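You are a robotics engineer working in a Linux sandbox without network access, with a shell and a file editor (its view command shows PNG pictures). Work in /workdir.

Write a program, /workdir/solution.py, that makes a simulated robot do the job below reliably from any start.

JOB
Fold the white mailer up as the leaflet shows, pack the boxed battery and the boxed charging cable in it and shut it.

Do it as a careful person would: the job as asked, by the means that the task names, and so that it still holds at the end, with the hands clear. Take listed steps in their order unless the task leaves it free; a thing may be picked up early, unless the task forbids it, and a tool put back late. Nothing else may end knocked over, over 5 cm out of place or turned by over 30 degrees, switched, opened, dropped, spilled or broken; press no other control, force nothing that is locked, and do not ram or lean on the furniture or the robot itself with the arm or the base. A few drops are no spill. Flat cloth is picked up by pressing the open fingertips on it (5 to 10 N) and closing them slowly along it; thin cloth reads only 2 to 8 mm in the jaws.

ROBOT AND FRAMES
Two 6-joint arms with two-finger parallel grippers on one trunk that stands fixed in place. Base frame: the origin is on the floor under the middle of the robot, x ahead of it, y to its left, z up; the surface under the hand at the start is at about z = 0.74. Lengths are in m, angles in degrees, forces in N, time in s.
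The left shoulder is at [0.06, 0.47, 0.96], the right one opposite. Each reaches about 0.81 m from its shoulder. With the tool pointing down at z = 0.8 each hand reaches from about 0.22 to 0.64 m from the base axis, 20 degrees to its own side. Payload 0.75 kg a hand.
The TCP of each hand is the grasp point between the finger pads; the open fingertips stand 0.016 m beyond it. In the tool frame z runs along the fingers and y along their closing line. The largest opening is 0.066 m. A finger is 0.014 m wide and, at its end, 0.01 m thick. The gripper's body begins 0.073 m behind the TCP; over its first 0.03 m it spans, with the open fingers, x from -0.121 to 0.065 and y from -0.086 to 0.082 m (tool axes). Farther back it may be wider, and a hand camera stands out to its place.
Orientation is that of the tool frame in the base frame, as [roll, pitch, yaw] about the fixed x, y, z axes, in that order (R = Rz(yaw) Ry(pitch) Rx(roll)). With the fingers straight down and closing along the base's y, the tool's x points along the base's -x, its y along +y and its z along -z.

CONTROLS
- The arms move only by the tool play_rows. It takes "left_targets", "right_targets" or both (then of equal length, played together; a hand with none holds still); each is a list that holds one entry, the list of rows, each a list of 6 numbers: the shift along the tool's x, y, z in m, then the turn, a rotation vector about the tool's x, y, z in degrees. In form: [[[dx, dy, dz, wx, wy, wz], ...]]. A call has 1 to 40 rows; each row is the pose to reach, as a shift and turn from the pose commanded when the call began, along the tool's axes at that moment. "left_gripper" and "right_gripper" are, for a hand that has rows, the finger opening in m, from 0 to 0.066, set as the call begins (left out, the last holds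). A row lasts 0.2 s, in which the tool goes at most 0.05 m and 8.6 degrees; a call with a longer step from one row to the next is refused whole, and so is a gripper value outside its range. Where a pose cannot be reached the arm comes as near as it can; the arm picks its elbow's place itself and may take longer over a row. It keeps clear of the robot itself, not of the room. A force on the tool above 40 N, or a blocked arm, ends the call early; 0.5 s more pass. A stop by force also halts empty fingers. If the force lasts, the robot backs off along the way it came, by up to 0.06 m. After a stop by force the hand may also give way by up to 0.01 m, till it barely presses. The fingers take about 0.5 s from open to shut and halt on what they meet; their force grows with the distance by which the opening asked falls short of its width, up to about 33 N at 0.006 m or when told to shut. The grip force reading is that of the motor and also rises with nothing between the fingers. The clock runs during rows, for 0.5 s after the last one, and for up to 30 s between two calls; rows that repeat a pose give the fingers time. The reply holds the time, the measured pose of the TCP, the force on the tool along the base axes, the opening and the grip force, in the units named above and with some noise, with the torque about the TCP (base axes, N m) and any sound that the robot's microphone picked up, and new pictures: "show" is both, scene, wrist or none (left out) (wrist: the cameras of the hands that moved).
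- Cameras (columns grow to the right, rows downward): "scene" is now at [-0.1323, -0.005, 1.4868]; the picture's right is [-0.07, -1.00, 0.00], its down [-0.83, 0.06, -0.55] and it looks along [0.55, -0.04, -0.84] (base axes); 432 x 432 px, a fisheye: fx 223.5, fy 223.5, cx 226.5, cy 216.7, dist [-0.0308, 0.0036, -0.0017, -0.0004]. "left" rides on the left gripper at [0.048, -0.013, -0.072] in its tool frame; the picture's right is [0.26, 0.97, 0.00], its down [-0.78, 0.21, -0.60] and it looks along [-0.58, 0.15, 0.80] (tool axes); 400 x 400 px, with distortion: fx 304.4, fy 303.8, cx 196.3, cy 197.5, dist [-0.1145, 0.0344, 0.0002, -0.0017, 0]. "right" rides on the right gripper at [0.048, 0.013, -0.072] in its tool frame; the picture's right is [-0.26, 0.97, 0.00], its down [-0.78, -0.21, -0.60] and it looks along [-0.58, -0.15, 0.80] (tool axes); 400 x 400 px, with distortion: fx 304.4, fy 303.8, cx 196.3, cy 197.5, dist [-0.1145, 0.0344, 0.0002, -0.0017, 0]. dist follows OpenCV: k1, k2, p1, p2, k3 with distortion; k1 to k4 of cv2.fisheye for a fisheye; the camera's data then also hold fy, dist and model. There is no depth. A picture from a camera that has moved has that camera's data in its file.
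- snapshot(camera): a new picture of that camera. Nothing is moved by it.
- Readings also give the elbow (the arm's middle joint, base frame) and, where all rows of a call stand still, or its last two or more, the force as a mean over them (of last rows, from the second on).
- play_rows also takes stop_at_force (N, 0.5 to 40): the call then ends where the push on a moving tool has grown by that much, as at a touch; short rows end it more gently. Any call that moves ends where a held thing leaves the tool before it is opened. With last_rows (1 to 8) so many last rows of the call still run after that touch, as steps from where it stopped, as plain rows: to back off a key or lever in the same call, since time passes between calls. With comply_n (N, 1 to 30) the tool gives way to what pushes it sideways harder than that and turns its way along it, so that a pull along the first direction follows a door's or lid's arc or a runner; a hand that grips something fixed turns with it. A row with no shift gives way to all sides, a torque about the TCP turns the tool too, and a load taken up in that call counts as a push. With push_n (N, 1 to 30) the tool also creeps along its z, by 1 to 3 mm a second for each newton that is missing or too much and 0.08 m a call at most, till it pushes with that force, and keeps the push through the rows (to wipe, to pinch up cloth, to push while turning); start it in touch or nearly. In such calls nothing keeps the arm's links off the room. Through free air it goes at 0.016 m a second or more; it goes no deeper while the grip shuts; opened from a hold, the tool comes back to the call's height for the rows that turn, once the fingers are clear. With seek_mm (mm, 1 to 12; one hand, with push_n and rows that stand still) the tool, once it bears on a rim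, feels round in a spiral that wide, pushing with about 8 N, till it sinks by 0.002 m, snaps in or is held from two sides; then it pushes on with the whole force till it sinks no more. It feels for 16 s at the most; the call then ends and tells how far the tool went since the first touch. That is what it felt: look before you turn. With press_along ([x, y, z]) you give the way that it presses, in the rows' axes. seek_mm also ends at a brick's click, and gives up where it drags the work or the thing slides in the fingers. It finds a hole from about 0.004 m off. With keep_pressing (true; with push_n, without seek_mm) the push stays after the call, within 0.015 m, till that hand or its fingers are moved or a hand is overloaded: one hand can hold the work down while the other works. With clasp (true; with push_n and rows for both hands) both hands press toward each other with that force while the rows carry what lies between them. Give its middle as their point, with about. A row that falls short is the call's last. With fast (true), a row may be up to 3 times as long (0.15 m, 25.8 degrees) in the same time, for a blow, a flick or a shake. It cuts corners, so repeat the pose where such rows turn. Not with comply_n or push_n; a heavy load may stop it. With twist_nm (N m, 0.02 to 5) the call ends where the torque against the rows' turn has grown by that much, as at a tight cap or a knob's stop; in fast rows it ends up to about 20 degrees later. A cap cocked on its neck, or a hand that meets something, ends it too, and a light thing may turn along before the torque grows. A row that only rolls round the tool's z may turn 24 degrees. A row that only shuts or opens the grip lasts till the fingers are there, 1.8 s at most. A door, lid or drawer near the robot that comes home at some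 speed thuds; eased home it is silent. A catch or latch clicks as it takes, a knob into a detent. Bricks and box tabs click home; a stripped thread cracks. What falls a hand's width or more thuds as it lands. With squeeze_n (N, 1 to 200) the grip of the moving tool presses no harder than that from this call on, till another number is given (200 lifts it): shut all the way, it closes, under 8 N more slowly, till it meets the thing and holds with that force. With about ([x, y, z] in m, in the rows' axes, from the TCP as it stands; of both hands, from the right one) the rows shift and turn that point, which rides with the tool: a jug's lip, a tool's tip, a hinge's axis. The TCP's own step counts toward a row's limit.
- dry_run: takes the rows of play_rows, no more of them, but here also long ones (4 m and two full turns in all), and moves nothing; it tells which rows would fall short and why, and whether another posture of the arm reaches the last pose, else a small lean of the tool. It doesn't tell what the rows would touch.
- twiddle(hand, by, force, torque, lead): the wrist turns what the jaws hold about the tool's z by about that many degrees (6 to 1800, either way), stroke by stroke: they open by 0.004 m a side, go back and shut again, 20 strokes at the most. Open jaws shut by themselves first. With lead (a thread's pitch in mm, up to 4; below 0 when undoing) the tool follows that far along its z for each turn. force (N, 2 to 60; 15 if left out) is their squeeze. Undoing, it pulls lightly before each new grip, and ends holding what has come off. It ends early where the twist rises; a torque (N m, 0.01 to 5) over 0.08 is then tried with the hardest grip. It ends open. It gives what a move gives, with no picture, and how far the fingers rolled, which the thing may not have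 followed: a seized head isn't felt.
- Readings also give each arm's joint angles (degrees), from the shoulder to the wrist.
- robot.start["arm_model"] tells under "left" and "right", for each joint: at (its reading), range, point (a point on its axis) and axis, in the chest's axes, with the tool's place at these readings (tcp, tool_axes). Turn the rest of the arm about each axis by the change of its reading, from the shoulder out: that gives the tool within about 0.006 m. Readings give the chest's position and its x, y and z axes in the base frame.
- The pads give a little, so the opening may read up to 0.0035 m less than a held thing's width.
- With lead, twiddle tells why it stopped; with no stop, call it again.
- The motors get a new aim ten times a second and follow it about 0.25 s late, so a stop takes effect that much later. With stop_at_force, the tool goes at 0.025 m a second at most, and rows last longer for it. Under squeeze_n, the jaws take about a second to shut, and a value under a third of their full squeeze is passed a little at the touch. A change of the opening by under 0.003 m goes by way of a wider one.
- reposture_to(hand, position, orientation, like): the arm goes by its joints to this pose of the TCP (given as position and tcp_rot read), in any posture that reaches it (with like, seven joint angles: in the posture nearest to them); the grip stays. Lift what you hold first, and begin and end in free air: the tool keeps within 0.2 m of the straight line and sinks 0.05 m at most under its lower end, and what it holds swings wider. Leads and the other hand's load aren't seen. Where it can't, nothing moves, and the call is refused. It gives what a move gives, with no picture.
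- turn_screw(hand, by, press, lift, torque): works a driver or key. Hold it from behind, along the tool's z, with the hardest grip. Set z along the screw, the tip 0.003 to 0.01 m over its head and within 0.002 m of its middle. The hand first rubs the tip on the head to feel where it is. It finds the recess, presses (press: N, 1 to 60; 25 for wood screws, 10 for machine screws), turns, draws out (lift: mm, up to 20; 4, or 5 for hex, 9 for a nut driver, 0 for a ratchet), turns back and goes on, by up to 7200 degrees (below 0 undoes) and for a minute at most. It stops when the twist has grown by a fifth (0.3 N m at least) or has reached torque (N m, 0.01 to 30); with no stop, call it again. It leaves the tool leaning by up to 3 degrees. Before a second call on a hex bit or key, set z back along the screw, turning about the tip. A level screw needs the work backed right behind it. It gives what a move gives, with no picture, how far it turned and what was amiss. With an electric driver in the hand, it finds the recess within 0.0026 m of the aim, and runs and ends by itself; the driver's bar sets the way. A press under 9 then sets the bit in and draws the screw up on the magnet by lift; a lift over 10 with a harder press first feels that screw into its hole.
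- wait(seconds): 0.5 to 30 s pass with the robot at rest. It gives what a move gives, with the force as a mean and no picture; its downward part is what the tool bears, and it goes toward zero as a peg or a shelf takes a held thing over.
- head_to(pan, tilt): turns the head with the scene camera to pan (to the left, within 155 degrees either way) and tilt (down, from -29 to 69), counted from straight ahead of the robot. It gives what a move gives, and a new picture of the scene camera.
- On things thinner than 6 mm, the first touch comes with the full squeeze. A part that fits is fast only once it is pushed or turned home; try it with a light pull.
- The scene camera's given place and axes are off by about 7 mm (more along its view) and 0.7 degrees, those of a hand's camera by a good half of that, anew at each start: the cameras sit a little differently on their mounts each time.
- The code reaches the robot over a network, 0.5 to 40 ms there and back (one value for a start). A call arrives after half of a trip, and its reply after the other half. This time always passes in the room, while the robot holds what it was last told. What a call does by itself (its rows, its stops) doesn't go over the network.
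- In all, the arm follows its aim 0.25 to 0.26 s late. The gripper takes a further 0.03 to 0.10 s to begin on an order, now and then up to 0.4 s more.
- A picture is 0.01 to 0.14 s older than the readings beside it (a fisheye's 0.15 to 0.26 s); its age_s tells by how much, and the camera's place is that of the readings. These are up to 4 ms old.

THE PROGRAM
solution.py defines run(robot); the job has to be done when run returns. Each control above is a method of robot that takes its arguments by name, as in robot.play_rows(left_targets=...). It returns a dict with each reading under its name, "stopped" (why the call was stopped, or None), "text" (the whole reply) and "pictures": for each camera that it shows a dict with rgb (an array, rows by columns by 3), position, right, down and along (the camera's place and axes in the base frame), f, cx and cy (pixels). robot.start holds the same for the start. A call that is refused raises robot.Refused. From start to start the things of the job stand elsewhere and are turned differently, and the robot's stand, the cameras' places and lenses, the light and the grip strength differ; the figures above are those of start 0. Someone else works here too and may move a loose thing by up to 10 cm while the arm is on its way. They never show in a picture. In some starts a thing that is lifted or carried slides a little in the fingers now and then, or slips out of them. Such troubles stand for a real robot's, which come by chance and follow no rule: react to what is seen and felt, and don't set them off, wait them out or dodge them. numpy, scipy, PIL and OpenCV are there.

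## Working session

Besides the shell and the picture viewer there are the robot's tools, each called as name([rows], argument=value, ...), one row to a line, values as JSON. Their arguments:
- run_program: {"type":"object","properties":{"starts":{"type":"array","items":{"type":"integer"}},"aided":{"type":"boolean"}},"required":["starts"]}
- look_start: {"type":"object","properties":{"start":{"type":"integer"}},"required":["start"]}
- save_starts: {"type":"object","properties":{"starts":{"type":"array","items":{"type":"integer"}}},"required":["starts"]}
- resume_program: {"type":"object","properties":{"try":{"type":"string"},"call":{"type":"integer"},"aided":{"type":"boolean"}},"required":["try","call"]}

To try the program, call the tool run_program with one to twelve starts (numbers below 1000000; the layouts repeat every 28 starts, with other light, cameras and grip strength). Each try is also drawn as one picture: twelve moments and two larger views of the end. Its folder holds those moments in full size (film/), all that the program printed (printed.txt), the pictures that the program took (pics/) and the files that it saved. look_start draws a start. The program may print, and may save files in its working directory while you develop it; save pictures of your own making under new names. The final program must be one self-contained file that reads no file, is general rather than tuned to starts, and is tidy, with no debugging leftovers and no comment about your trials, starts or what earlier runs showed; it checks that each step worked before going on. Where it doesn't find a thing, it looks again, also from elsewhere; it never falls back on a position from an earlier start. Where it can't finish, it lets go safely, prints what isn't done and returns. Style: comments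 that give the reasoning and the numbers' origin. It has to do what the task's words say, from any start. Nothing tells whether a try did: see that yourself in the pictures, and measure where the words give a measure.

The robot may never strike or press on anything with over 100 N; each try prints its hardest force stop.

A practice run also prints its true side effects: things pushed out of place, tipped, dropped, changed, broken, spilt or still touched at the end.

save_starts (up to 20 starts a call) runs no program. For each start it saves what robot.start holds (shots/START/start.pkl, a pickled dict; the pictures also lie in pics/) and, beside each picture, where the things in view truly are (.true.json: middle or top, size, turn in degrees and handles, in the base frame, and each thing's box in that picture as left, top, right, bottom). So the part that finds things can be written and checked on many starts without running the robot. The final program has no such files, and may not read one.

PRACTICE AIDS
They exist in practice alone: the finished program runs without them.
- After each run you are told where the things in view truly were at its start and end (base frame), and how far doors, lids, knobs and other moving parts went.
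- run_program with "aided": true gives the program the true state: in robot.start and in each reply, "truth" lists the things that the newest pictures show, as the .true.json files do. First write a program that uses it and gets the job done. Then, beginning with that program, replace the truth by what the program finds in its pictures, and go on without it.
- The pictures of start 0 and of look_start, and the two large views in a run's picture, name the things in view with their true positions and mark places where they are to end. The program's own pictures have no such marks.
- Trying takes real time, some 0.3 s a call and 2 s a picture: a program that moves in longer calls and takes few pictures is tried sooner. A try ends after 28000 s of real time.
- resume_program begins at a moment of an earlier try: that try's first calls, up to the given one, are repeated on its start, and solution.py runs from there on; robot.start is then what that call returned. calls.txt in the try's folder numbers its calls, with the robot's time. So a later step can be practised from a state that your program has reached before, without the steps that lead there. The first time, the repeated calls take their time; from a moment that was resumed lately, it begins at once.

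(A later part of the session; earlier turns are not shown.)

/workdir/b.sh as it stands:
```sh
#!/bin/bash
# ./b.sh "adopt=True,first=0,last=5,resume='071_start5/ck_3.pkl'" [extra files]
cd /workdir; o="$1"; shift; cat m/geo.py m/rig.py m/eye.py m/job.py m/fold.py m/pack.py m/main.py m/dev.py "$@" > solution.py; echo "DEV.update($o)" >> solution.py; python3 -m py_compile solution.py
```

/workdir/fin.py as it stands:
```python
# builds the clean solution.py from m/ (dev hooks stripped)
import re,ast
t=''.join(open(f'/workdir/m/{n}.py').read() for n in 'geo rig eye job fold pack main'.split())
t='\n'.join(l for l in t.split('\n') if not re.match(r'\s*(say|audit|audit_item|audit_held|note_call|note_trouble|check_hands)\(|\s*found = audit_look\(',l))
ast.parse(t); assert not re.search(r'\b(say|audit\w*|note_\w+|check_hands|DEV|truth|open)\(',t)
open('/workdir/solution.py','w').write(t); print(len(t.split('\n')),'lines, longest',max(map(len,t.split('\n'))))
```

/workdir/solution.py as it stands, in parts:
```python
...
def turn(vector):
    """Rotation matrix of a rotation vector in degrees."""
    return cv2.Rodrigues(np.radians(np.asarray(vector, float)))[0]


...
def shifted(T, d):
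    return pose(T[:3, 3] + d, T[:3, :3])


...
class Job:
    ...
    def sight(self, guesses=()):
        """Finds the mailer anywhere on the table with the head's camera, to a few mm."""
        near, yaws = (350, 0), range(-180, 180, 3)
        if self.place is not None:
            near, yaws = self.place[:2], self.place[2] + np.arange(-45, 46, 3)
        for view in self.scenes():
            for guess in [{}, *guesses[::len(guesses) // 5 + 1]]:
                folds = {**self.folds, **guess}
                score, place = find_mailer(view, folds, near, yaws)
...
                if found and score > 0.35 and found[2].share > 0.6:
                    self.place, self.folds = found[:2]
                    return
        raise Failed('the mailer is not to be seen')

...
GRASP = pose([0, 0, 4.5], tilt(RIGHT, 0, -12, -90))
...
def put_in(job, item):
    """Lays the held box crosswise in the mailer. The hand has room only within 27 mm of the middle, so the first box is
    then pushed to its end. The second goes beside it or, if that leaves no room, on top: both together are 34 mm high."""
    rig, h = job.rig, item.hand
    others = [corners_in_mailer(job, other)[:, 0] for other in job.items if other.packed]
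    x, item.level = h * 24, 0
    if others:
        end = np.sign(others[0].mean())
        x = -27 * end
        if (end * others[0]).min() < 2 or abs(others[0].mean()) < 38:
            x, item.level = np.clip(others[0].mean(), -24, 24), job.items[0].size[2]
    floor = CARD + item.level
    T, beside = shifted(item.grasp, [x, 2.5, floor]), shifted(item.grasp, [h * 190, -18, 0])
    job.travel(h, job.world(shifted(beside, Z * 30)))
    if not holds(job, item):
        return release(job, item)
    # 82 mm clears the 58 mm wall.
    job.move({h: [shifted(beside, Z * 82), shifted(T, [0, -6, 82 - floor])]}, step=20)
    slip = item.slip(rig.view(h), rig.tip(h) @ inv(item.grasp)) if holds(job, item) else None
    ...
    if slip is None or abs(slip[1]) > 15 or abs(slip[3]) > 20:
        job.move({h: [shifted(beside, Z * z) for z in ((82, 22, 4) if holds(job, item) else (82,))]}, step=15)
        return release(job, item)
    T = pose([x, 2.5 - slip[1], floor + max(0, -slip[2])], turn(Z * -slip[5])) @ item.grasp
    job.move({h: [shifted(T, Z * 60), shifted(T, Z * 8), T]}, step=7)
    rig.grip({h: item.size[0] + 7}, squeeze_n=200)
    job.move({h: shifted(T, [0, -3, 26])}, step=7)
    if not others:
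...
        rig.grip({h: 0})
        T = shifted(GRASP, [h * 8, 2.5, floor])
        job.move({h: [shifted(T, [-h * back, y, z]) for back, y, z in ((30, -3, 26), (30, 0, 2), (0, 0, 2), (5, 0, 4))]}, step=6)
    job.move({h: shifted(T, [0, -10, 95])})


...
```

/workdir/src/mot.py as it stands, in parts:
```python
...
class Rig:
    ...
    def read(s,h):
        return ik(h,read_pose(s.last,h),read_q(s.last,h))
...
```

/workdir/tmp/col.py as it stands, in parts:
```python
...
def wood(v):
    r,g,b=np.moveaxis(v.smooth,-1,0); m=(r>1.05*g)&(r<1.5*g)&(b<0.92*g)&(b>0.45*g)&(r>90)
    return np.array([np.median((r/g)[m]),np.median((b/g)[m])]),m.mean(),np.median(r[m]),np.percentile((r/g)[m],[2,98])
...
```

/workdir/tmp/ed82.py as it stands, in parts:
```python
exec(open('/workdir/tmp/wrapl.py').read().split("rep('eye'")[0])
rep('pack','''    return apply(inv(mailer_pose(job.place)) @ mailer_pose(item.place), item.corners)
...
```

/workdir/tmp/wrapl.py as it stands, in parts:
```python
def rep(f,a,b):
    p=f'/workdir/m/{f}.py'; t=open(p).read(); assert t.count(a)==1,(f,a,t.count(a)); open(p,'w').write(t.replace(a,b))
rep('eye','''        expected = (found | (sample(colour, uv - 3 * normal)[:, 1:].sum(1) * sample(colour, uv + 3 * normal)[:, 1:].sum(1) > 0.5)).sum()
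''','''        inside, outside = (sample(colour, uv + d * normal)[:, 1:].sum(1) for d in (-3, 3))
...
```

View /workdir/tmp/a.png

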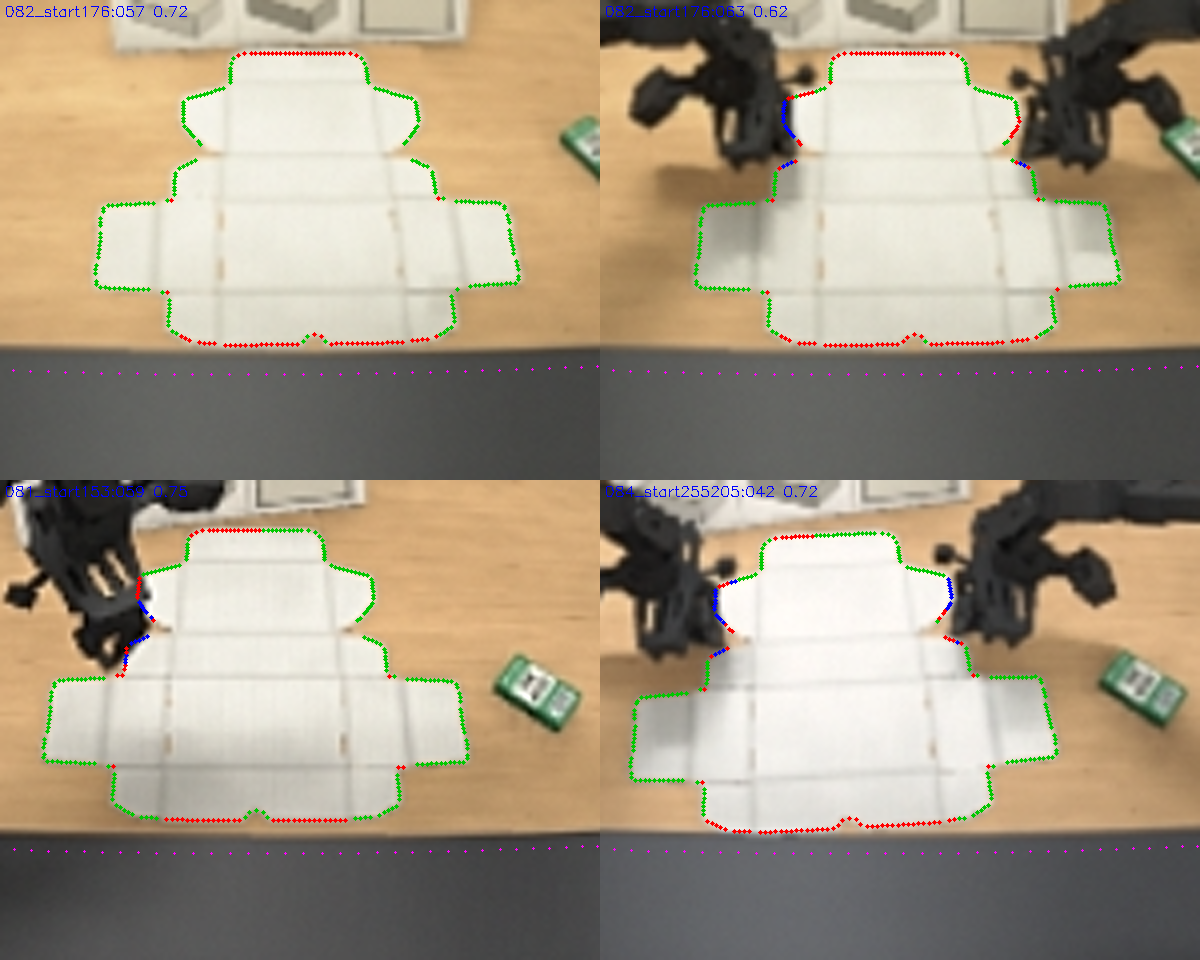

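```bash
cd /workdir; export OMP_NUM_THREADS=1; python3 - <<'E'
exec(open('/workdir/tmp/wrapl.py').read().split("rep('eye'")[0])
rep('job',"""                if found and score > 0.35 and found[2].share > 0.6:
""","""                # Up to 40 % of the outline may border on the leaflet, the table's edge or a hand instead of on wood.
                if found and score > 0.35 and found[2].share > 0.5:
""")
rep('pack',"push it on by 20 mm; the longer a push, the more it can turn.","push it till it is 46 mm from the mailer's.")
rep('pack',"T = shifted(GRASP, [h * 8, 2.5, floor])","T = shifted(GRASP, [h * 13, 2.5, floor])")
rep('pack',"((30, -3, 26), (30, 0, 2), (0, 0, 2), (5, 0, 4))","((35, -3, 26), (35, 0, 2), (0, 0, 2), (5, 0, 4))")
rep('pack',"""        if (end * others[0]).min() < 2 or abs(others[0].mean()) < 38:
""","""        # The inner finger reaches 10 mm past the mailer's middle, which a 52 mm box leaves free from 36 mm on.
        if (end * others[0]).min() < 2 or abs(others[0].mean()) < 36:
""")
E
./b.sh ""; python3 tmp/fake.py 2>&1 | tail -1; python3 fin.py; diff solution_084.py solution.py
```

```text
(304, -8, -81) (345, 0, -90) ok 300 20.4 s
1939 lines, longest 129
31a32,33
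> # The front (x) and the top (z) of the platform that the arms stand on, as measured on it.
> PLATFORM = 172, 826
540a543,547
>     def past_platform(self, P):
>         """Which points the platform leaves in sight; 20 mm are added to it for the error of the head's camera."""
>         (x, _, z), (front, top) = self.camera[:3, 3], PLATFORM
>         return (not self.fisheye) | ((P[:, 0] - x) * (z - top) > (front + 20 - x) * (z - P[:, 2]))
> 
610,611c617,618
< # x: the parameters; doubt: their standard errors; share: the part of the visible silhouette that lies within 1.5 pixels of
< # an edge; index, edge, normal: those points, their edges and the silhouette's normals in the picture.
---
> # x: the parameters; doubt: their standard errors; share: the part of the visible silhouette that lies on an edge; index,
> # edge, normal: those points, their edges and the silhouette's normals in the picture.
625c632,633
<         uv = view.project(np.concatenate(faces)[index])
---
>         P = np.concatenate(faces)[index]
>         uv = view.project(P)
629c637
<         expected = (found | (inside * outside > 0.5)).sum()
---
>         expected = (found | (inside * outside > 0.5) & view.past_platform(P)).sum()
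643c651,652
<     good = abs(offset - slope @ step) < 1.5
---
>     # The head's camera is not calibrated along its view, which changes the outline's size by up to 2 pixels.
>     good = abs(offset - slope @ step) < (2.5 if view.fisheye else 1.5)
909,911d917
< # The front and the top of the platform that the arms stand on, as measured on it. The robot refuses poses within 20 mm
< # of it. The leaflet stands beyond x = 630 and leans away.
< PLATFORM = 172, 826
943,944c949,951
<         """The hand's room to the other hand, the robot's platform, the leaflet and its joint limits.
<         With a cloud of points, also to these and of the fingers to the table."""
---
>         """The hand's room to the other hand, the platform (the robot refuses poses within 20 mm of it), the leaflet (it
>         stands beyond x = 630 and leans away) and its joint limits. With a cloud of points, also to these and of the fingers
>         to the table."""
1048,1049c1055,1057
<                 found = fit_mailer(view, place, folds, [], (5, 3, 2))
<                 if found and score > 0.35 and found[2].share > 0.6:
---
>                 found = fit_mailer(view, place, folds, [], (5, 4, 4))
>                 # Up to 40 % of the outline may border on the leaflet, the table's edge or a hand instead of on wood.
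>                 if found and score > 0.35 and found[2].share > 0.5:
1822c1830,1831
<         if (end * others[0]).min() < 2 or abs(others[0].mean()) < 38:
---
>         # The inner finger reaches 10 mm past the mailer's middle, which a 52 mm box leaves free from 36 mm on.
>         if (end * others[0]).min() < 2 or abs(others[0].mean()) < 36:
1841c1850
<         # The shut fingers go down beside the box's middle and push it on by 20 mm; the longer a push, the more it can turn.
---
>         # The shut fingers go down beside the box's middle and push it till it is 46 mm from the mailer's.
1843,1844c1852,1853
<         T = shifted(GRASP, [h * 8, 2.5, floor])
<         job.move({h: [shifted(T, [-h * back, y, z]) for back, y, z in ((30, -3, 26), (30, 0, 2), (0, 0, 2), (5, 0, 4))]}, step=6)
---
>         T = shifted(GRASP, [h * 13, 2.5, floor])
>         job.move({h: [shifted(T, [-h * back, y, z]) for back, y, z in ((35, -3, 26), (35, 0, 2), (0, 0, 2), (5, 0, 4))]}, step=6)
```

```bash
cd /workdir; ls; wc -l solution.py; python3 -c "import ast;ast.parse(open('solution.py').read())"; cp solution.py solution_085.py; grep -n "open(\|truth\|pickle" solution.py
```

```text
__pycache__
b.sh
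design.py
fin.py
last.sh
lg.py
m
m_075
m_078
m_080
m_082
m_pre
mont.py
n
o.sh
pics
runs
shots
solution.py
solution_083.py
solution_084.py
sq.sh
src
start0
tmp
1938 solution.py
```

run_program(starts=[531427,576118,365533,376323,333905,361817,703759,548842,40124,663336,761928,305110])

```text
start 531427: the program ran to its end; ended at 807 s after 291 calls; force stops 0; side effects: none; picture: runs/085_start531427/film.png
truly, at the start (base frame, m): white mailer middle [0.346, -0.071, 0.741], turned -78.0 degrees; boxed battery middle [0.334, -0.367, 0.748], turned 120.0 degrees; white mailer inside top [0.349, -0.07, 0.742], turned -78.0 degrees; boxed charging cable middle [0.355, 0.241, 0.749], turned 125.0 degrees; white mailer left wall top middle [0.315, 0.077, 0.741], turned to 0.0 degrees (shut 90.0, open 0.0); white mailer left outer wall middle [0.321, 0.047, 0.741], turned to -0.0 degrees (shut 90.0, open 0.0); white mailer left inner wall middle [0.308, 0.107, 0.741], turned to 0.0 degrees (shut 90.0, open 0.0); white mailer left back ear middle [0.402, 0.055, 0.741], turned to 0.0 degrees (shut 90.0, open 0.0); white mailer left front ear middle [0.244, 0.022, 0.741], turned to -0.0 degrees (shut 90.0, open 0.0); white mailer left lid wing middle [0.486, 0.065, 0.741], turned to 0.0 degrees (shut 90.0, open 0.0); white mailer back wall middle [0.426, -0.054, 0.741], turned to -0.0 degrees (shut 90.0, open 0.0); white mailer right inner wall middle [0.383, -0.249, 0.741], turned to 0.0 degrees (shut 90.0, open 0.0); white mailer right wall top middle [0.376, -0.219, 0.741], turned to 0.0 degrees (shut 90.0, open 0.0); white mailer right outer wall middle [0.37, -0.188, 0.741], turned to -0.0 degrees (shut 90.0, open 0.0); white mailer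 front wall middle [0.265, -0.088, 0.741], turned to 0.0 degrees (shut 90.0, open 0.0); white mailer right front ear middle [0.289, -0.197, 0.741], turned to -0.0 degrees (shut 90.0, open 0.0)
truly, at the end (base frame, m): white mailer middle [0.352, -0.017, 0.741], turned -88.0 degrees; boxed battery middle [0.334, -0.367, 0.748], turned 120.0 degrees; white mailer inside top [0.356, -0.016, 0.742], turned -88.0 degrees; boxed charging cable middle [0.353, 0.33, 0.749], turned 89.0 degrees; replacement screen middle [0.355, -0.533, 0.754], turned -90.0 degrees; folded blue t-shirt middle [0.455, 0.546, 0.769], turned -89.0 degrees; folded blue t-shirt middle [0.461, 0.538, 0.749], turned -91.0 degrees; purple phone middle [0.355, -0.625, 0.757], turned -90.0 degrees; white mailer right inner wall middle [0.358, -0.199, 0.741], turned to -0.0 degrees (shut 90.0, open 0.0); white mailer left inner wall middle [0.347, 0.165, 0.741], turned to -0.0 degrees (shut 90.0, open 0.0); pressure plate middle [0.515, -0.533, 0.757], turned -90.0 degrees; white mailer right wall top middle [0.357, -0.168, 0.741], turned to -0.0 degrees (shut 90.0, open 0.0); phone board middle [0.435, -0.625, 0.746], turned -90.0 degrees; white mailer left wall top middle [0.348, 0.135, 0.741], turned to -0.0 degrees (shut 90.0, open 0.0); white mailer right front ear middle [0.275, -0.131, 0.741], turned to 0.0 degrees (shut 90.0, open 0.0); white mailer right outer wall middle [0.356, -0.137, 0.741], turned to 0.0 degrees (shut 90.0, open 0.0)
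truly, parts that move: white mailer left wall top turns from 90 (shut) to 0 (open) degrees: 0 at the start, 0 to 0 on the way, -0 at the end; white mailer left outer wall turns from 90 (shut) to 0 (open) degrees: -0 at the start, -0 to -0 on the way, 0 at the end; white mailer left inner wall turns from 90 (shut) to 0 (open) degrees: 0 at the start, 0 to 0 on the way, -0 at the end; white mailer left back ear turns from 90 (shut) to 0 (open) degrees: 0 at the start, -0.1 to 0 on the way, -0 at the end; white mailer left front ear turns from 90 (shut) to 0 (open) degrees: -0 at the start, -0 to -0 on the way, 0 at the end; white mailer left lid wing turns from 90 (shut) to 0 (open) degrees: 0 at the start, 0 to 0 on the way, -0 at the end; white mailer back wall turns from 90 (shut) to 0 (open) degrees: -0 at the start, -0 to -0 on the way, 0 at the end; white mailer right inner wall turns from 90 (shut) to 0 (open) degrees: 0 at the start, 0 to 0 on the way, -0 at the end
Trying to raise the front wall: the front wall would not come up.
Trying to raise the front wall: the front wall would not come up.
Trying to raise the front wall: the front wall would not come up.
Not done: raise the front wall, raise the back wall, lock the left side, lock the right side, pack the battery, pack the cable, fold the right wing, fold the left wing, bend the tuck flap, shut the lid, take the hands away.

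start 576118: the program ran to its end; ended at 972 s after 369 calls; force stops 0; side effects: none; picture: runs/085_start576118/film.png
truly, at the start (base frame, m): white mailer middle [0.34, -0.035, 0.741], turned -99.0 degrees; boxed battery middle [0.527, -0.253, 0.748], turned -64.0 degrees; white mailer inside top [0.344, -0.036, 0.742], turned -99.0 degrees; boxed charging cable middle [0.428, 0.258, 0.749], turned 62.0 degrees; white mailer left inner wall middle [0.368, 0.145, 0.741], turned to 0.0 degrees (shut 90.0, open 0.0); white mailer left wall top middle [0.363, 0.115, 0.741], turned to 0.0 degrees (shut 90.0, open 0.0); white mailer left outer wall middle [0.358, 0.084, 0.741], turned to -0.0 degrees (shut 90.0, open 0.0); white mailer left front ear middle [0.277, 0.088, 0.741], turned to -0.0 degrees (shut 90.0, open 0.0); white mailer right front ear middle [0.243, -0.133, 0.741], turned to -0.0 degrees (shut 90.0, open 0.0); white mailer right outer wall middle [0.322, -0.154, 0.741], turned to -0.0 degrees (shut 90.0, open 0.0); white mailer left back ear middle [0.437, 0.063, 0.741], turned to 0.0 degrees (shut 90.0, open 0.0); white mailer front wall middle [0.259, -0.023, 0.741], turned to 0.0 degrees (shut 90.0, open 0.0); white mailer right wall top middle [0.317, -0.185, 0.741], turned to 0.0 degrees (shut 90.0, open 0.0); white mailer right inner wall middle [0.312, -0.215, 0.741], turned to 0.0 degrees (shut 90.0, open 0.0); white mailer right back ear middle [0.403, -0.158, 0.741], turned to 0.0 degrees (shut 90.0, open 0.0); white mailer back wall middle [0.422, -0.048, 0.741], turned to -0.0 degrees (shut 90.0, open 0.0)
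truly, at the end (base frame, m): white mailer middle [0.338, -0.003, 0.741], turned -88.0 degrees; boxed battery middle [0.344, -0.049, 0.75], turned -85.0 degrees; white mailer inside top [0.342, -0.003, 0.742], turned -88.0 degrees; boxed charging cable middle [0.339, 0.025, 0.751], turned -88.0 degrees; replacement screen middle [0.305, -0.483, 0.754], turned -90.0 degrees; purple phone middle [0.305, -0.575, 0.757], turned -90.0 degrees; pressure plate middle [0.465, -0.483, 0.757], turned -90.0 degrees; phone board middle [0.385, -0.575, 0.746], turned -90.0 degrees; folded blue t-shirt middle [0.405, 0.596, 0.769], turned -89.0 degrees; folded blue t-shirt middle [0.411, 0.588, 0.749], turned -91.0 degrees; foam pad middle [0.465, -0.575, 0.755], turned -90.0 degrees; bed pad middle [0.305, -0.667, 0.755], turned -90.0 degrees; white mailer right wall top middle [0.341, -0.092, 0.799], turned to 90.0 degrees (shut 90.0, open 0.0); white mailer left wall top middle [0.335, 0.085, 0.799], turned to 89.2 degrees (shut 90.0, open 0.0); end stop middle [0.43, -0.669, 0.76], turned -90.0 degrees; white mailer left outer wall middle [0.335, 0.088, 0.77], turned to 89.5 degrees (shut 90.0, open 0.0)
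truly, parts that move: white mailer left inner wall turns from 90 (shut) to 0 (open) degrees: 0 at the start, 0 to 108.4 on the way, 90 at the end; white mailer left wall top turns from 90 (shut) to 0 (open) degrees: 0 at the start, -0.1 to 103.1 on the way, 89.2 at the end; white mailer left outer wall turns from 90 (shut) to 0 (open) degrees: -0 at the start, -0 to 90.5 on the way, 89.5 at the end; white mailer left front ear turns from 90 (shut) to 0 (open) degrees: -0 at the start, -23.2 to 150 on the way, 89.5 at the end; white mailer right front ear turns from 90 (shut) to 0 (open) degrees: -0 at the start, -23.2 to 148.5 on the way, 89.5 at the end; white mailer right outer wall turns from 90 (shut) to 0 (open) degrees: -0 at the start, -3.9 to 90.5 on the way, 89.5 at the end; white mailer left back ear turns from 90 (shut) to 0 (open) degrees: 0 at the start, -72.9 to 146.9 on the way, 89.4 at the end; white mailer front wall turns from 90 (shut) to 0 (open) degrees: 0 at the start, 0 to 147.7 on the way, 89.2 at the end
The mailer is folded, packed and shut.

start 365533: the program ran to its end; ended at 1049 s after 395 calls; force stops 0; side effects: none; picture: runs/085_start365533/film.png
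truly, at the start (base frame, m): white mailer middle [0.369, 0.047, 0.741], turned -68.0 degrees; boxed battery middle [0.498, -0.297, 0.748], turned 41.0 degrees; white mailer inside top [0.372, 0.049, 0.742], turned -68.0 degrees; boxed charging cable middle [0.392, 0.35, 0.749], turned 166.0 degrees; white mailer left back ear middle [0.402, 0.181, 0.741], turned to 0.0 degrees (shut 90.0, open 0.0); white mailer left outer wall middle [0.324, 0.159, 0.741], turned to -0.0 degrees (shut 90.0, open 0.0); white mailer left wall top middle [0.312, 0.188, 0.741], turned to 0.0 degrees (shut 90.0, open 0.0); white mailer left inner wall middle [0.3, 0.216, 0.741], turned to 0.0 degrees (shut 90.0, open 0.0); white mailer left lid wing middle [0.483, 0.206, 0.741], turned to 0.0 degrees (shut 90.0, open 0.0); white mailer back wall middle [0.445, 0.078, 0.741], turned to -0.0 degrees (shut 90.0, open 0.0); white mailer left front ear middle [0.252, 0.121, 0.741], turned to -0.0 degrees (shut 90.0, open 0.0); white mailer lid middle [0.521, 0.109, 0.741], turned to -0.0 degrees (shut 90.0, open 0.0); white mailer front wall middle [0.293, 0.016, 0.741], turned to 0.0 degrees (shut 90.0, open 0.0); white mailer right front ear middle [0.336, -0.087, 0.741], turned to -0.0 degrees (shut 90.0, open 0.0); white mailer tuck flap middle [0.593, 0.139, 0.741], turned to -0.0 degrees (shut 90.0, open 0.0); white mailer right back ear middle [0.486, -0.026, 0.741], turned to 0.0 degrees (shut 90.0, open 0.0)
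truly, at the end (base frame, m): white mailer middle [0.336, -0.001, 0.741], turned -88.0 degrees; boxed battery middle [0.341, -0.048, 0.75], turned -82.0 degrees; white mailer inside top [0.34, -0.001, 0.742], turned -88.0 degrees; boxed charging cable middle [0.336, 0.027, 0.751], turned -88.0 degrees; replacement screen middle [0.305, -0.483, 0.754], turned -90.0 degrees; purple phone middle [0.305, -0.575, 0.757], turned -90.0 degrees; pressure plate middle [0.465, -0.483, 0.757], turned -90.0 degrees; folded blue t-shirt middle [0.405, 0.596, 0.769], turned -89.0 degrees; phone board middle [0.385, -0.575, 0.746], turned -90.0 degrees; folded blue t-shirt middle [0.411, 0.588, 0.749], turned -91.0 degrees; foam pad middle [0.465, -0.575, 0.755], turned -90.0 degrees; bed pad middle [0.305, -0.667, 0.755], turned -90.0 degrees; white mailer right wall top middle [0.339, -0.089, 0.799], turned to 88.0 degrees (shut 90.0, open 0.0); white mailer left wall top middle [0.332, 0.088, 0.799], turned to 87.8 degrees (shut 90.0, open 0.0); end stop middle [0.43, -0.669, 0.76], turned -90.0 degrees; white mailer right inner wall middle [0.339, -0.087, 0.771], turned to 91.3 degrees (shut 90.0, open 0.0)
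truly, parts that move: white mailer left back ear turns from 90 (shut) to 0 (open) degrees: 0 at the start, -71.2 to 146 on the way, 89.4 at the end; white mailer left outer wall turns from 90 (shut) to 0 (open) degrees: -0 at the start, -0 to 90.5 on the way, 89.5 at the end; white mailer left wall top turns from 90 (shut) to 0 (open) degrees: 0 at the start, 0 to 102.1 on the way, 87.8 at the end; white mailer left inner wall turns from 90 (shut) to 0 (open) degrees: 0 at the start, 0 to 109.3 on the way, 91.5 at the end; white mailer left lid wing turns from 90 (shut) to 0 (open) degrees: 0 at the start, 0 to 162.1 on the way, 95 at the end; white mailer back wall turns from 90 (shut) to 0 (open) degrees: -0 at the start, -0.1 to 100 on the way, 85.7 at the end; white mailer left front ear turns from 90 (shut) to 0 (open) degrees: -0 at the start, -19.3 to 150.6 on the way, 89.5 at the end; white mailer lid turns from 90 (shut) to 0 (open) degrees: -0 at the start, -2.4 to 94.4 on the way, 94.4 at the end
The mailer is folded, packed and shut.

start 376323: the program ran to its end; ended at 1027 s after 419 calls; force stops 0; side effects: none; picture: runs/085_start376323/film.png
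truly, at the start (base frame, m): white mailer middle [0.351, -0.007, 0.741], turned -56.0 degrees; boxed battery middle [0.363, -0.34, 0.748], turned 131.0 degrees; white mailer inside top [0.354, -0.004, 0.742], turned -56.0 degrees; boxed charging cable middle [0.379, 0.253, 0.749], turned 56.0 degrees; white mailer left back ear middle [0.356, 0.131, 0.741], turned to 0.0 degrees (shut 90.0, open 0.0); white mailer right front ear middle [0.346, -0.144, 0.741], turned to -0.0 degrees (shut 90.0, open 0.0); white mailer left outer wall middle [0.284, 0.093, 0.741], turned to -0.0 degrees (shut 90.0, open 0.0); white mailer left wall top middle [0.267, 0.119, 0.741], turned to 0.0 degrees (shut 90.0, open 0.0); white mailer left inner wall middle [0.25, 0.145, 0.741], turned to 0.0 degrees (shut 90.0, open 0.0); white mailer front wall middle [0.283, -0.052, 0.741], turned to 0.0 degrees (shut 90.0, open 0.0); white mailer right outer wall middle [0.417, -0.106, 0.741], turned to -0.0 degrees (shut 90.0, open 0.0); white mailer left lid wing middle [0.431, 0.172, 0.741], turned to 0.0 degrees (shut 90.0, open 0.0); white mailer back wall middle [0.42, 0.039, 0.741], turned to -0.0 degrees (shut 90.0, open 0.0); white mailer right wall top middle [0.435, -0.132, 0.741], turned to 0.0 degrees (shut 90.0, open 0.0); white mailer left front ear middle [0.222, 0.042, 0.741], turned to -0.0 degrees (shut 90.0, open 0.0); white mailer right inner wall middle [0.452, -0.158, 0.741], turned to 0.0 degrees (shut 90.0, open 0.0)
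truly, at the end (base frame, m): white mailer middle [0.334, 0.001, 0.741], turned -86.0 degrees; boxed battery middle [0.343, -0.045, 0.75], turned -79.0 degrees; white mailer inside top [0.338, 0.001, 0.742], turned -86.0 degrees; boxed charging cable middle [0.334, 0.032, 0.751], turned -86.0 degrees; replacement screen middle [0.305, -0.533, 0.754], turned -90.0 degrees; folded blue t-shirt middle [0.405, 0.546, 0.769], turned -89.0 degrees; folded blue t-shirt middle [0.411, 0.538, 0.749], turned -91.0 degrees; pressure plate middle [0.465, -0.533, 0.757], turned -90.0 degrees; purple phone middle [0.305, -0.625, 0.757], turned -90.0 degrees; phone board middle [0.385, -0.625, 0.746], turned -90.0 degrees; white mailer left wall top middle [0.328, 0.089, 0.799], turned to 90.0 degrees (shut 90.0, open 0.0); foam pad middle [0.465, -0.625, 0.755], turned -90.0 degrees; white mailer right wall top middle [0.34, -0.088, 0.799], turned to 91.5 degrees (shut 90.0, open 0.0); white mailer left outer wall middle [0.327, 0.091, 0.77], turned to 89.5 degrees (shut 90.0, open 0.0); white mailer left lid wing middle [0.332, 0.082, 0.777], turned to 93.1 degrees (shut 90.0, open 0.0); white mailer right inner wall middle [0.34, -0.085, 0.77], turned to 87.7 degrees (shut 90.0, open 0.0)
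truly, parts that move: white mailer left back ear turns from 90 (shut) to 0 (open) degrees: 0 at the start, -72.1 to 148 on the way, 89.4 at the end; white mailer right front ear turns from 90 (shut) to 0 (open) degrees: -0 at the start, -24.9 to 148.2 on the way, 89.5 at the end; white mailer left outer wall turns from 90 (shut) to 0 (open) degrees: -0 at the start, -0.1 to 90.5 on the way, 89.5 at the end; white mailer left wall top turns from 90 (shut) to 0 (open) degrees: 0 at the start, -0.4 to 102.9 on the way, 90 at the end; white mailer left inner wall turns from 90 (shut) to 0 (open) degrees: 0 at the start, 0 to 109.2 on the way, 89.3 at the end; white mailer front wall turns from 90 (shut) to 0 (open) degrees: 0 at the start, 0 to 148.3 on the way, 88.8 at the end; white mailer right outer wall turns from 90 (shut) to 0 (open) degrees: -0 at the start, -4.5 to 90.5 on the way, 89.5 at the end; white mailer left lid wing turns from 90 (shut) to 0 (open) degrees: 0 at the start, 0 to 159.2 on the way, 93.1 at the end
The mailer is folded, packed and shut.

start 333905: the program ran to its end; ended at 1025 s after 398 calls; force stops 0; side effects: none; picture: runs/085_start333905/film.png
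truly, at the start (base frame, m): white mailer middle [0.304, -0.008, 0.741], turned -81.0 degrees; boxed battery middle [0.323, -0.343, 0.748], turned 127.0 degrees; white mailer inside top [0.308, -0.008, 0.742], turned -81.0 degrees; boxed charging cable middle [0.296, 0.302, 0.749], turned 161.0 degrees; white mailer left back ear middle [0.367, 0.114, 0.741], turned to 0.0 degrees (shut 90.0, open 0.0); white mailer left outer wall middle [0.286, 0.111, 0.741], turned to -0.0 degrees (shut 90.0, open 0.0); white mailer left wall top middle [0.281, 0.141, 0.741], turned to 0.0 degrees (shut 90.0, open 0.0); white mailer left inner wall middle [0.277, 0.172, 0.741], turned to 0.0 degrees (shut 90.0, open 0.0); white mailer back wall middle [0.385, 0.004, 0.741], turned to -0.0 degrees (shut 90.0, open 0.0); white mailer left lid wing middle [0.452, 0.119, 0.741], turned to 0.0 degrees (shut 90.0, open 0.0); white mailer right inner wall middle [0.331, -0.188, 0.741], turned to 0.0 degrees (shut 90.0, open 0.0); white mailer lid middle [0.466, 0.016, 0.741], turned to -0.0 degrees (shut 90.0, open 0.0); white mailer right wall top middle [0.326, -0.158, 0.741], turned to 0.0 degrees (shut 90.0, open 0.0); white mailer right outer wall middle [0.321, -0.127, 0.741], turned to -0.0 degrees (shut 90.0, open 0.0); white mailer front wall middle [0.222, -0.02, 0.741], turned to 0.0 degrees (shut 90.0, open 0.0); white mailer right back ear middle [0.4, -0.107, 0.741], turned to 0.0 degrees (shut 90.0, open 0.0)
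truly, at the end (base frame, m): white mailer middle [0.33, -0.006, 0.741], turned -85.0 degrees; boxed battery middle [0.336, -0.053, 0.75], turned -85.0 degrees; white mailer inside top [0.334, -0.006, 0.742], turned -85.0 degrees; boxed charging cable middle [0.332, 0.021, 0.751], turned -85.0 degrees; replacement screen middle [0.305, -0.533, 0.754], turned -90.0 degrees; folded blue t-shirt middle [0.405, 0.546, 0.769], turned -89.0 degrees; folded blue t-shirt middle [0.411, 0.538, 0.749], turned -91.0 degrees; pressure plate middle [0.465, -0.533, 0.757], turned -90.0 degrees; purple phone middle [0.305, -0.625, 0.757], turned -90.0 degrees; phone board middle [0.385, -0.625, 0.746], turned -90.0 degrees; foam pad middle [0.465, -0.625, 0.755], turned -90.0 degrees; white mailer right wall top middle [0.338, -0.094, 0.799], turned to 88.1 degrees (shut 90.0, open 0.0); white mailer left wall top middle [0.323, 0.082, 0.799], turned to 89.3 degrees (shut 90.0, open 0.0); white mailer right inner wall middle [0.338, -0.092, 0.771], turned to 91.2 degrees (shut 90.0, open 0.0); white mailer right lid wing middle [0.341, -0.087, 0.777], turned to 92.4 degrees (shut 90.0, open 0.0); white mailer right back ear middle [0.37, -0.092, 0.77], turned to 89.4 degrees (shut 90.0, open 0.0)
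truly, parts that move: white mailer left back ear turns from 90 (shut) to 0 (open) degrees: 0 at the start, -70.6 to 145.6 on the way, 89.4 at the end; white mailer left outer wall turns from 90 (shut) to 0 (open) degrees: -0 at the start, -0 to 90.5 on the way, 89.5 at the end; white mailer left wall top turns from 90 (shut) to 0 (open) degrees: 0 at the start, -0.1 to 102.8 on the way, 89.3 at the end; white mailer left inner wall turns from 90 (shut) to 0 (open) degrees: 0 at the start, 0 to 107.8 on the way, 90 at the end; white mailer back wall turns from 90 (shut) to 0 (open) degrees: -0 at the start, -0.1 to 102.3 on the way, 86.1 at the end; white mailer left lid wing turns from 90 (shut) to 0 (open) degrees: 0 at the start, 0 to 159.2 on the way, 93.2 at the end; white mailer right inner wall turns from 90 (shut) to 0 (open) degrees: 0 at the start, 0 to 107.9 on the way, 91.2 at the end; white mailer lid turns from 90 (shut) to 0 (open) degrees: -0 at the start, -1.5 to 94.1 on the way, 94.1 at the end
The mailer is folded, packed and shut.

start 361817: the program ran to its end; ended at 1011 s after 404 calls; force stops 0; side effects: none; picture: runs/085_start361817/film.png
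truly, at the start (base frame, m): white mailer middle [0.297, -0.115, 0.741], turned -110.0 degrees; boxed battery middle [0.449, -0.424, 0.748], turned -97.0 degrees; white mailer inside top [0.301, -0.116, 0.742], turned -110.0 degrees; boxed charging cable middle [0.31, 0.158, 0.749], turned 93.0 degrees; white mailer right back ear middle [0.334, -0.248, 0.741], turned to 0.0 degrees (shut 90.0, open 0.0); white mailer right lid wing middle [0.416, -0.27, 0.741], turned to 0.0 degrees (shut 90.0, open 0.0); white mailer left front ear middle [0.26, 0.018, 0.741], turned to -0.0 degrees (shut 90.0, open 0.0); white mailer right inner wall middle [0.234, -0.286, 0.741], turned to 0.0 degrees (shut 90.0, open 0.0); white mailer left outer wall middle [0.339, -0.002, 0.741], turned to -0.0 degrees (shut 90.0, open 0.0); white mailer left wall top middle [0.35, 0.027, 0.741], turned to 0.0 degrees (shut 90.0, open 0.0); white mailer right outer wall middle [0.256, -0.227, 0.741], turned to -0.0 degrees (shut 90.0, open 0.0); white mailer left inner wall middle [0.361, 0.056, 0.741], turned to 0.0 degrees (shut 90.0, open 0.0); white mailer front wall middle [0.22, -0.086, 0.741], turned to 0.0 degrees (shut 90.0, open 0.0); white mailer left back ear middle [0.412, -0.038, 0.741], turned to 0.0 degrees (shut 90.0, open 0.0); white mailer lid middle [0.451, -0.172, 0.741], turned to -0.0 degrees (shut 90.0, open 0.0); white mailer back wall middle [0.375, -0.144, 0.741], turned to -0.0 degrees (shut 90.0, open 0.0)
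truly, at the end (base frame, m): white mailer middle [0.348, 0.002, 0.741], turned -88.0 degrees; boxed battery middle [0.355, -0.045, 0.75], turned 99.0 degrees; white mailer inside top [0.352, 0.002, 0.742], turned -88.0 degrees; boxed charging cable middle [0.351, 0.031, 0.751], turned -88.0 degrees; folded blue t-shirt middle [0.405, 0.496, 0.769], turned -89.0 degrees; folded blue t-shirt middle [0.411, 0.488, 0.749], turned -91.0 degrees; replacement screen middle [0.305, -0.583, 0.754], turned -90.0 degrees; pressure plate middle [0.465, -0.583, 0.757], turned -90.0 degrees; purple phone middle [0.305, -0.675, 0.757], turned -90.0 degrees; white mailer left wall top middle [0.346, 0.09, 0.799], turned to 89.0 degrees (shut 90.0, open 0.0); white mailer right wall top middle [0.35, -0.087, 0.799], turned to 89.8 degrees (shut 90.0, open 0.0); phone board middle [0.385, -0.675, 0.746], turned -90.0 degrees; white mailer left outer wall middle [0.345, 0.093, 0.77], turned to 89.5 degrees (shut 90.0, open 0.0); white mailer left lid wing middle [0.35, 0.083, 0.777], turned to 94.1 degrees (shut 90.0, open 0.0); white mailer right inner wall middle [0.35, -0.084, 0.771], turned to 89.5 degrees (shut 90.0, open 0.0); white mailer right lid wing middle [0.354, -0.079, 0.777], turned to 94.7 degrees (shut 90.0, open 0.0)
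truly, parts that move: white mailer right back ear turns from 90 (shut) to 0 (open) degrees: 0 at the start, -22.9 to 152 on the way, 89.4 at the end; white mailer right lid wing turns from 90 (shut) to 0 (open) degrees: 0 at the start, 0 to 161.7 on the way, 94.7 at the end; white mailer left front ear turns from 90 (shut) to 0 (open) degrees: -0 at the start, -20.7 to 146.9 on the way, 89.5 at the end; white mailer right inner wall turns from 90 (shut) to 0 (open) degrees: 0 at the start, 0 to 104.3 on the way, 89.5 at the end; white mailer left outer wall turns from 90 (shut) to 0 (open) degrees: -0 at the start, -0 to 90.5 on the way, 89.5 at the end; white mailer left wall top turns from 90 (shut) to 0 (open) degrees: 0 at the start, 0 to 103.1 on the way, 89 at the end; white mailer right outer wall turns from 90 (shut) to 0 (open) degrees: -0 at the start, -4.5 to 90.5 on the way, 89.5 at the end; white mailer left inner wall turns from 90 (shut) to 0 (open) degrees: 0 at the start, 0 to 104.7 on the way, 90.3 at the end
The mailer is folded, packed and shut.

start 703759: the program ran to its end; ended at 969 s after 383 calls; force stops 0; side effects: none; picture: runs/085_start703759/film.png
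truly, at the start (base frame, m): white mailer middle [0.349, -0.093, 0.741], turned -108.0 degrees; boxed battery middle [0.298, -0.35, 0.748], turned 45.0 degrees; white mailer inside top [0.353, -0.094, 0.742], turned -108.0 degrees; boxed charging cable middle [0.504, 0.246, 0.749], turned 80.0 degrees; white mailer left front ear middle [0.308, 0.039, 0.741], turned to -0.0 degrees (shut 90.0, open 0.0); white mailer left wall top middle [0.397, 0.051, 0.741], turned to 0.0 degrees (shut 90.0, open 0.0); white mailer left outer wall middle [0.387, 0.021, 0.741], turned to -0.0 degrees (shut 90.0, open 0.0); white mailer left inner wall middle [0.407, 0.08, 0.741], turned to 0.0 degrees (shut 90.0, open 0.0); white mailer right back ear middle [0.391, -0.224, 0.741], turned to 0.0 degrees (shut 90.0, open 0.0); white mailer right outer wall middle [0.312, -0.206, 0.741], turned to -0.0 degrees (shut 90.0, open 0.0); white mailer right wall top middle [0.302, -0.236, 0.741], turned to 0.0 degrees (shut 90.0, open 0.0); white mailer left back ear middle [0.461, -0.012, 0.741], turned to 0.0 degrees (shut 90.0, open 0.0); white mailer right inner wall middle [0.292, -0.265, 0.741], turned to 0.0 degrees (shut 90.0, open 0.0); white mailer back wall middle [0.428, -0.118, 0.741], turned to -0.0 degrees (shut 90.0, open 0.0); white mailer front wall middle [0.271, -0.067, 0.741], turned to 0.0 degrees (shut 90.0, open 0.0); white mailer right front ear middle [0.238, -0.173, 0.741], turned to -0.0 degrees (shut 90.0, open 0.0)
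truly, at the end (base frame, m): white mailer middle [0.334, -0.01, 0.741], turned -89.0 degrees; boxed battery middle [0.337, -0.056, 0.75], turned -91.0 degrees; white mailer inside top [0.338, -0.01, 0.742], turned -89.0 degrees; boxed charging cable middle [0.336, 0.018, 0.751], turned 91.0 degrees; replacement screen middle [0.305, -0.533, 0.754], turned -90.0 degrees; folded blue t-shirt middle [0.405, 0.546, 0.769], turned -89.0 degrees; folded blue t-shirt middle [0.411, 0.538, 0.749], turned -91.0 degrees; pressure plate middle [0.465, -0.533, 0.757], turned -90.0 degrees; purple phone middle [0.305, -0.625, 0.757], turned -90.0 degrees; phone board middle [0.385, -0.625, 0.746], turned -90.0 degrees; foam pad middle [0.465, -0.625, 0.755], turned -90.0 degrees; white mailer right wall top middle [0.335, -0.099, 0.799], turned to 90.4 degrees (shut 90.0, open 0.0); white mailer left wall top middle [0.333, 0.078, 0.799], turned to 88.9 degrees (shut 90.0, open 0.0); white mailer right inner wall middle [0.335, -0.096, 0.77], turned to 88.8 degrees (shut 90.0, open 0.0); white mailer right lid wing middle [0.339, -0.092, 0.777], turned to 93.1 degrees (shut 90.0, open 0.0); white mailer right back ear middle [0.367, -0.099, 0.77], turned to 89.4 degrees (shut 90.0, open 0.0)
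truly, parts that move: white mailer left front ear turns from 90 (shut) to 0 (open) degrees: -0 at the start, -22.4 to 147.5 on the way, 89.5 at the end; white mailer left wall top turns from 90 (shut) to 0 (open) degrees: 0 at the start, -0.1 to 103 on the way, 88.9 at the end; white mailer left outer wall turns from 90 (shut) to 0 (open) degrees: -0 at the start, -0.6 to 90.5 on the way, 89.5 at the end; white mailer left inner wall turns from 90 (shut) to 0 (open) degrees: 0 at the start, 0 to 109.3 on the way, 90.4 at the end; white mailer right back ear turns from 90 (shut) to 0 (open) degrees: 0 at the start, -18.3 to 150.4 on the way, 89.4 at the end; white mailer right outer wall turns from 90 (shut) to 0 (open) degrees: -0 at the start, -4.8 to 90.5 on the way, 89.5 at the end; white mailer right wall top turns from 90 (shut) to 0 (open) degrees: 0 at the start, -1 to 102.7 on the way, 90.4 at the end; white mailer left back ear turns from 90 (shut) to 0 (open) degrees: 0 at the start, -71.9 to 147.7 on the way, 89.4 at the end
The mailer is folded, packed and shut.

start 548842: the program ran to its end; ended at 991 s after 406 calls; force stops 0; side effects: none; picture: runs/085_start548842/film.png
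truly, at the start (base frame, m): white mailer middle [0.33, -0.02, 0.741], turned -94.0 degrees; boxed battery middle [0.405, -0.374, 0.748], turned -169.0 degrees; white mailer inside top [0.334, -0.021, 0.742], turned -94.0 degrees; boxed charging cable middle [0.379, 0.264, 0.749], turned -90.0 degrees; white mailer left wall top middle [0.341, 0.13, 0.741], turned to 0.0 degrees (shut 90.0, open 0.0); white mailer left inner wall middle [0.344, 0.161, 0.741], turned to 0.0 degrees (shut 90.0, open 0.0); white mailer left back ear middle [0.419, 0.085, 0.741], turned to 0.0 degrees (shut 90.0, open 0.0); white mailer left outer wall middle [0.339, 0.099, 0.741], turned to -0.0 degrees (shut 90.0, open 0.0); white mailer left lid wing middle [0.502, 0.071, 0.741], turned to 0.0 degrees (shut 90.0, open 0.0); white mailer left front ear middle [0.257, 0.097, 0.741], turned to -0.0 degrees (shut 90.0, open 0.0); white mailer right back ear middle [0.402, -0.138, 0.741], turned to 0.0 degrees (shut 90.0, open 0.0); white mailer right wall top middle [0.318, -0.171, 0.741], turned to 0.0 degrees (shut 90.0, open 0.0); white mailer right outer wall middle [0.32, -0.14, 0.741], turned to -0.0 degrees (shut 90.0, open 0.0); white mailer right inner wall middle [0.316, -0.202, 0.741], turned to 0.0 degrees (shut 90.0, open 0.0); white mailer back wall middle [0.412, -0.027, 0.741], turned to -0.0 degrees (shut 90.0, open 0.0); white mailer right lid wing middle [0.486, -0.137, 0.741], turned to 0.0 degrees (shut 90.0, open 0.0)
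truly, at the end (base frame, m): white mailer middle [0.339, -0.008, 0.741], turned -88.0 degrees; boxed battery middle [0.345, -0.053, 0.75], turned 94.0 degrees; white mailer inside top [0.343, -0.008, 0.742], turned -88.0 degrees; boxed charging cable middle [0.34, 0.021, 0.751], turned 92.0 degrees; replacement screen middle [0.305, -0.533, 0.754], turned -90.0 degrees; folded blue t-shirt middle [0.405, 0.546, 0.769], turned -89.0 degrees; folded blue t-shirt middle [0.411, 0.538, 0.749], turned -91.0 degrees; pressure plate middle [0.465, -0.533, 0.757], turned -90.0 degrees; purple phone middle [0.305, -0.625, 0.757], turned -90.0 degrees; phone board middle [0.385, -0.625, 0.746], turned -90.0 degrees; foam pad middle [0.465, -0.625, 0.755], turned -90.0 degrees; white mailer right wall top middle [0.341, -0.096, 0.799], turned to 88.9 degrees (shut 90.0, open 0.0); white mailer left wall top middle [0.336, 0.081, 0.799], turned to 89.3 degrees (shut 90.0, open 0.0); white mailer right inner wall middle [0.341, -0.093, 0.771], turned to 90.4 degrees (shut 90.0, open 0.0); white mailer right lid wing middle [0.344, -0.089, 0.777], turned to 93.3 degrees (shut 90.0, open 0.0); white mailer right back ear middle [0.373, -0.095, 0.77], turned to 89.4 degrees (shut 90.0, open 0.0)
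truly, parts that move: white mailer left wall top turns from 90 (shut) to 0 (open) degrees: 0 at the start, 0 to 103.3 on the way, 89.3 at the end; white mailer left inner wall turns from 90 (shut) to 0 (open) degrees: 0 at the start, 0 to 108.8 on the way, 90 at the end; white mailer left back ear turns from 90 (shut) to 0 (open) degrees: 0 at the start, -72.6 to 148.7 on the way, 89.4 at the end; white mailer left outer wall turns from 90 (shut) to 0 (open) degrees: -0 at the start, -0 to 90.5 on the way, 89.5 at the end; white mailer left lid wing turns from 90 (shut) to 0 (open) degrees: 0 at the start, 0 to 160.7 on the way, 93.8 at the end; white mailer left front ear turns from 90 (shut) to 0 (open) degrees: -0 at the start, -22.5 to 146.5 on the way, 89.5 at the end; white mailer right back ear turns from 90 (shut) to 0 (open) degrees: 0 at the start, -19.5 to 148.1 on the way, 89.4 at the end; white mailer right wall top turns from 90 (shut) to 0 (open) degrees: 0 at the start, -1 to 103.2 on the way, 88.9 at the end
The mailer is folded, packed and shut.

start 40124: the program ran to its end; ended at 1007 s after 404 calls; force stops 0; side effects: none; picture: runs/085_start40124/film.png
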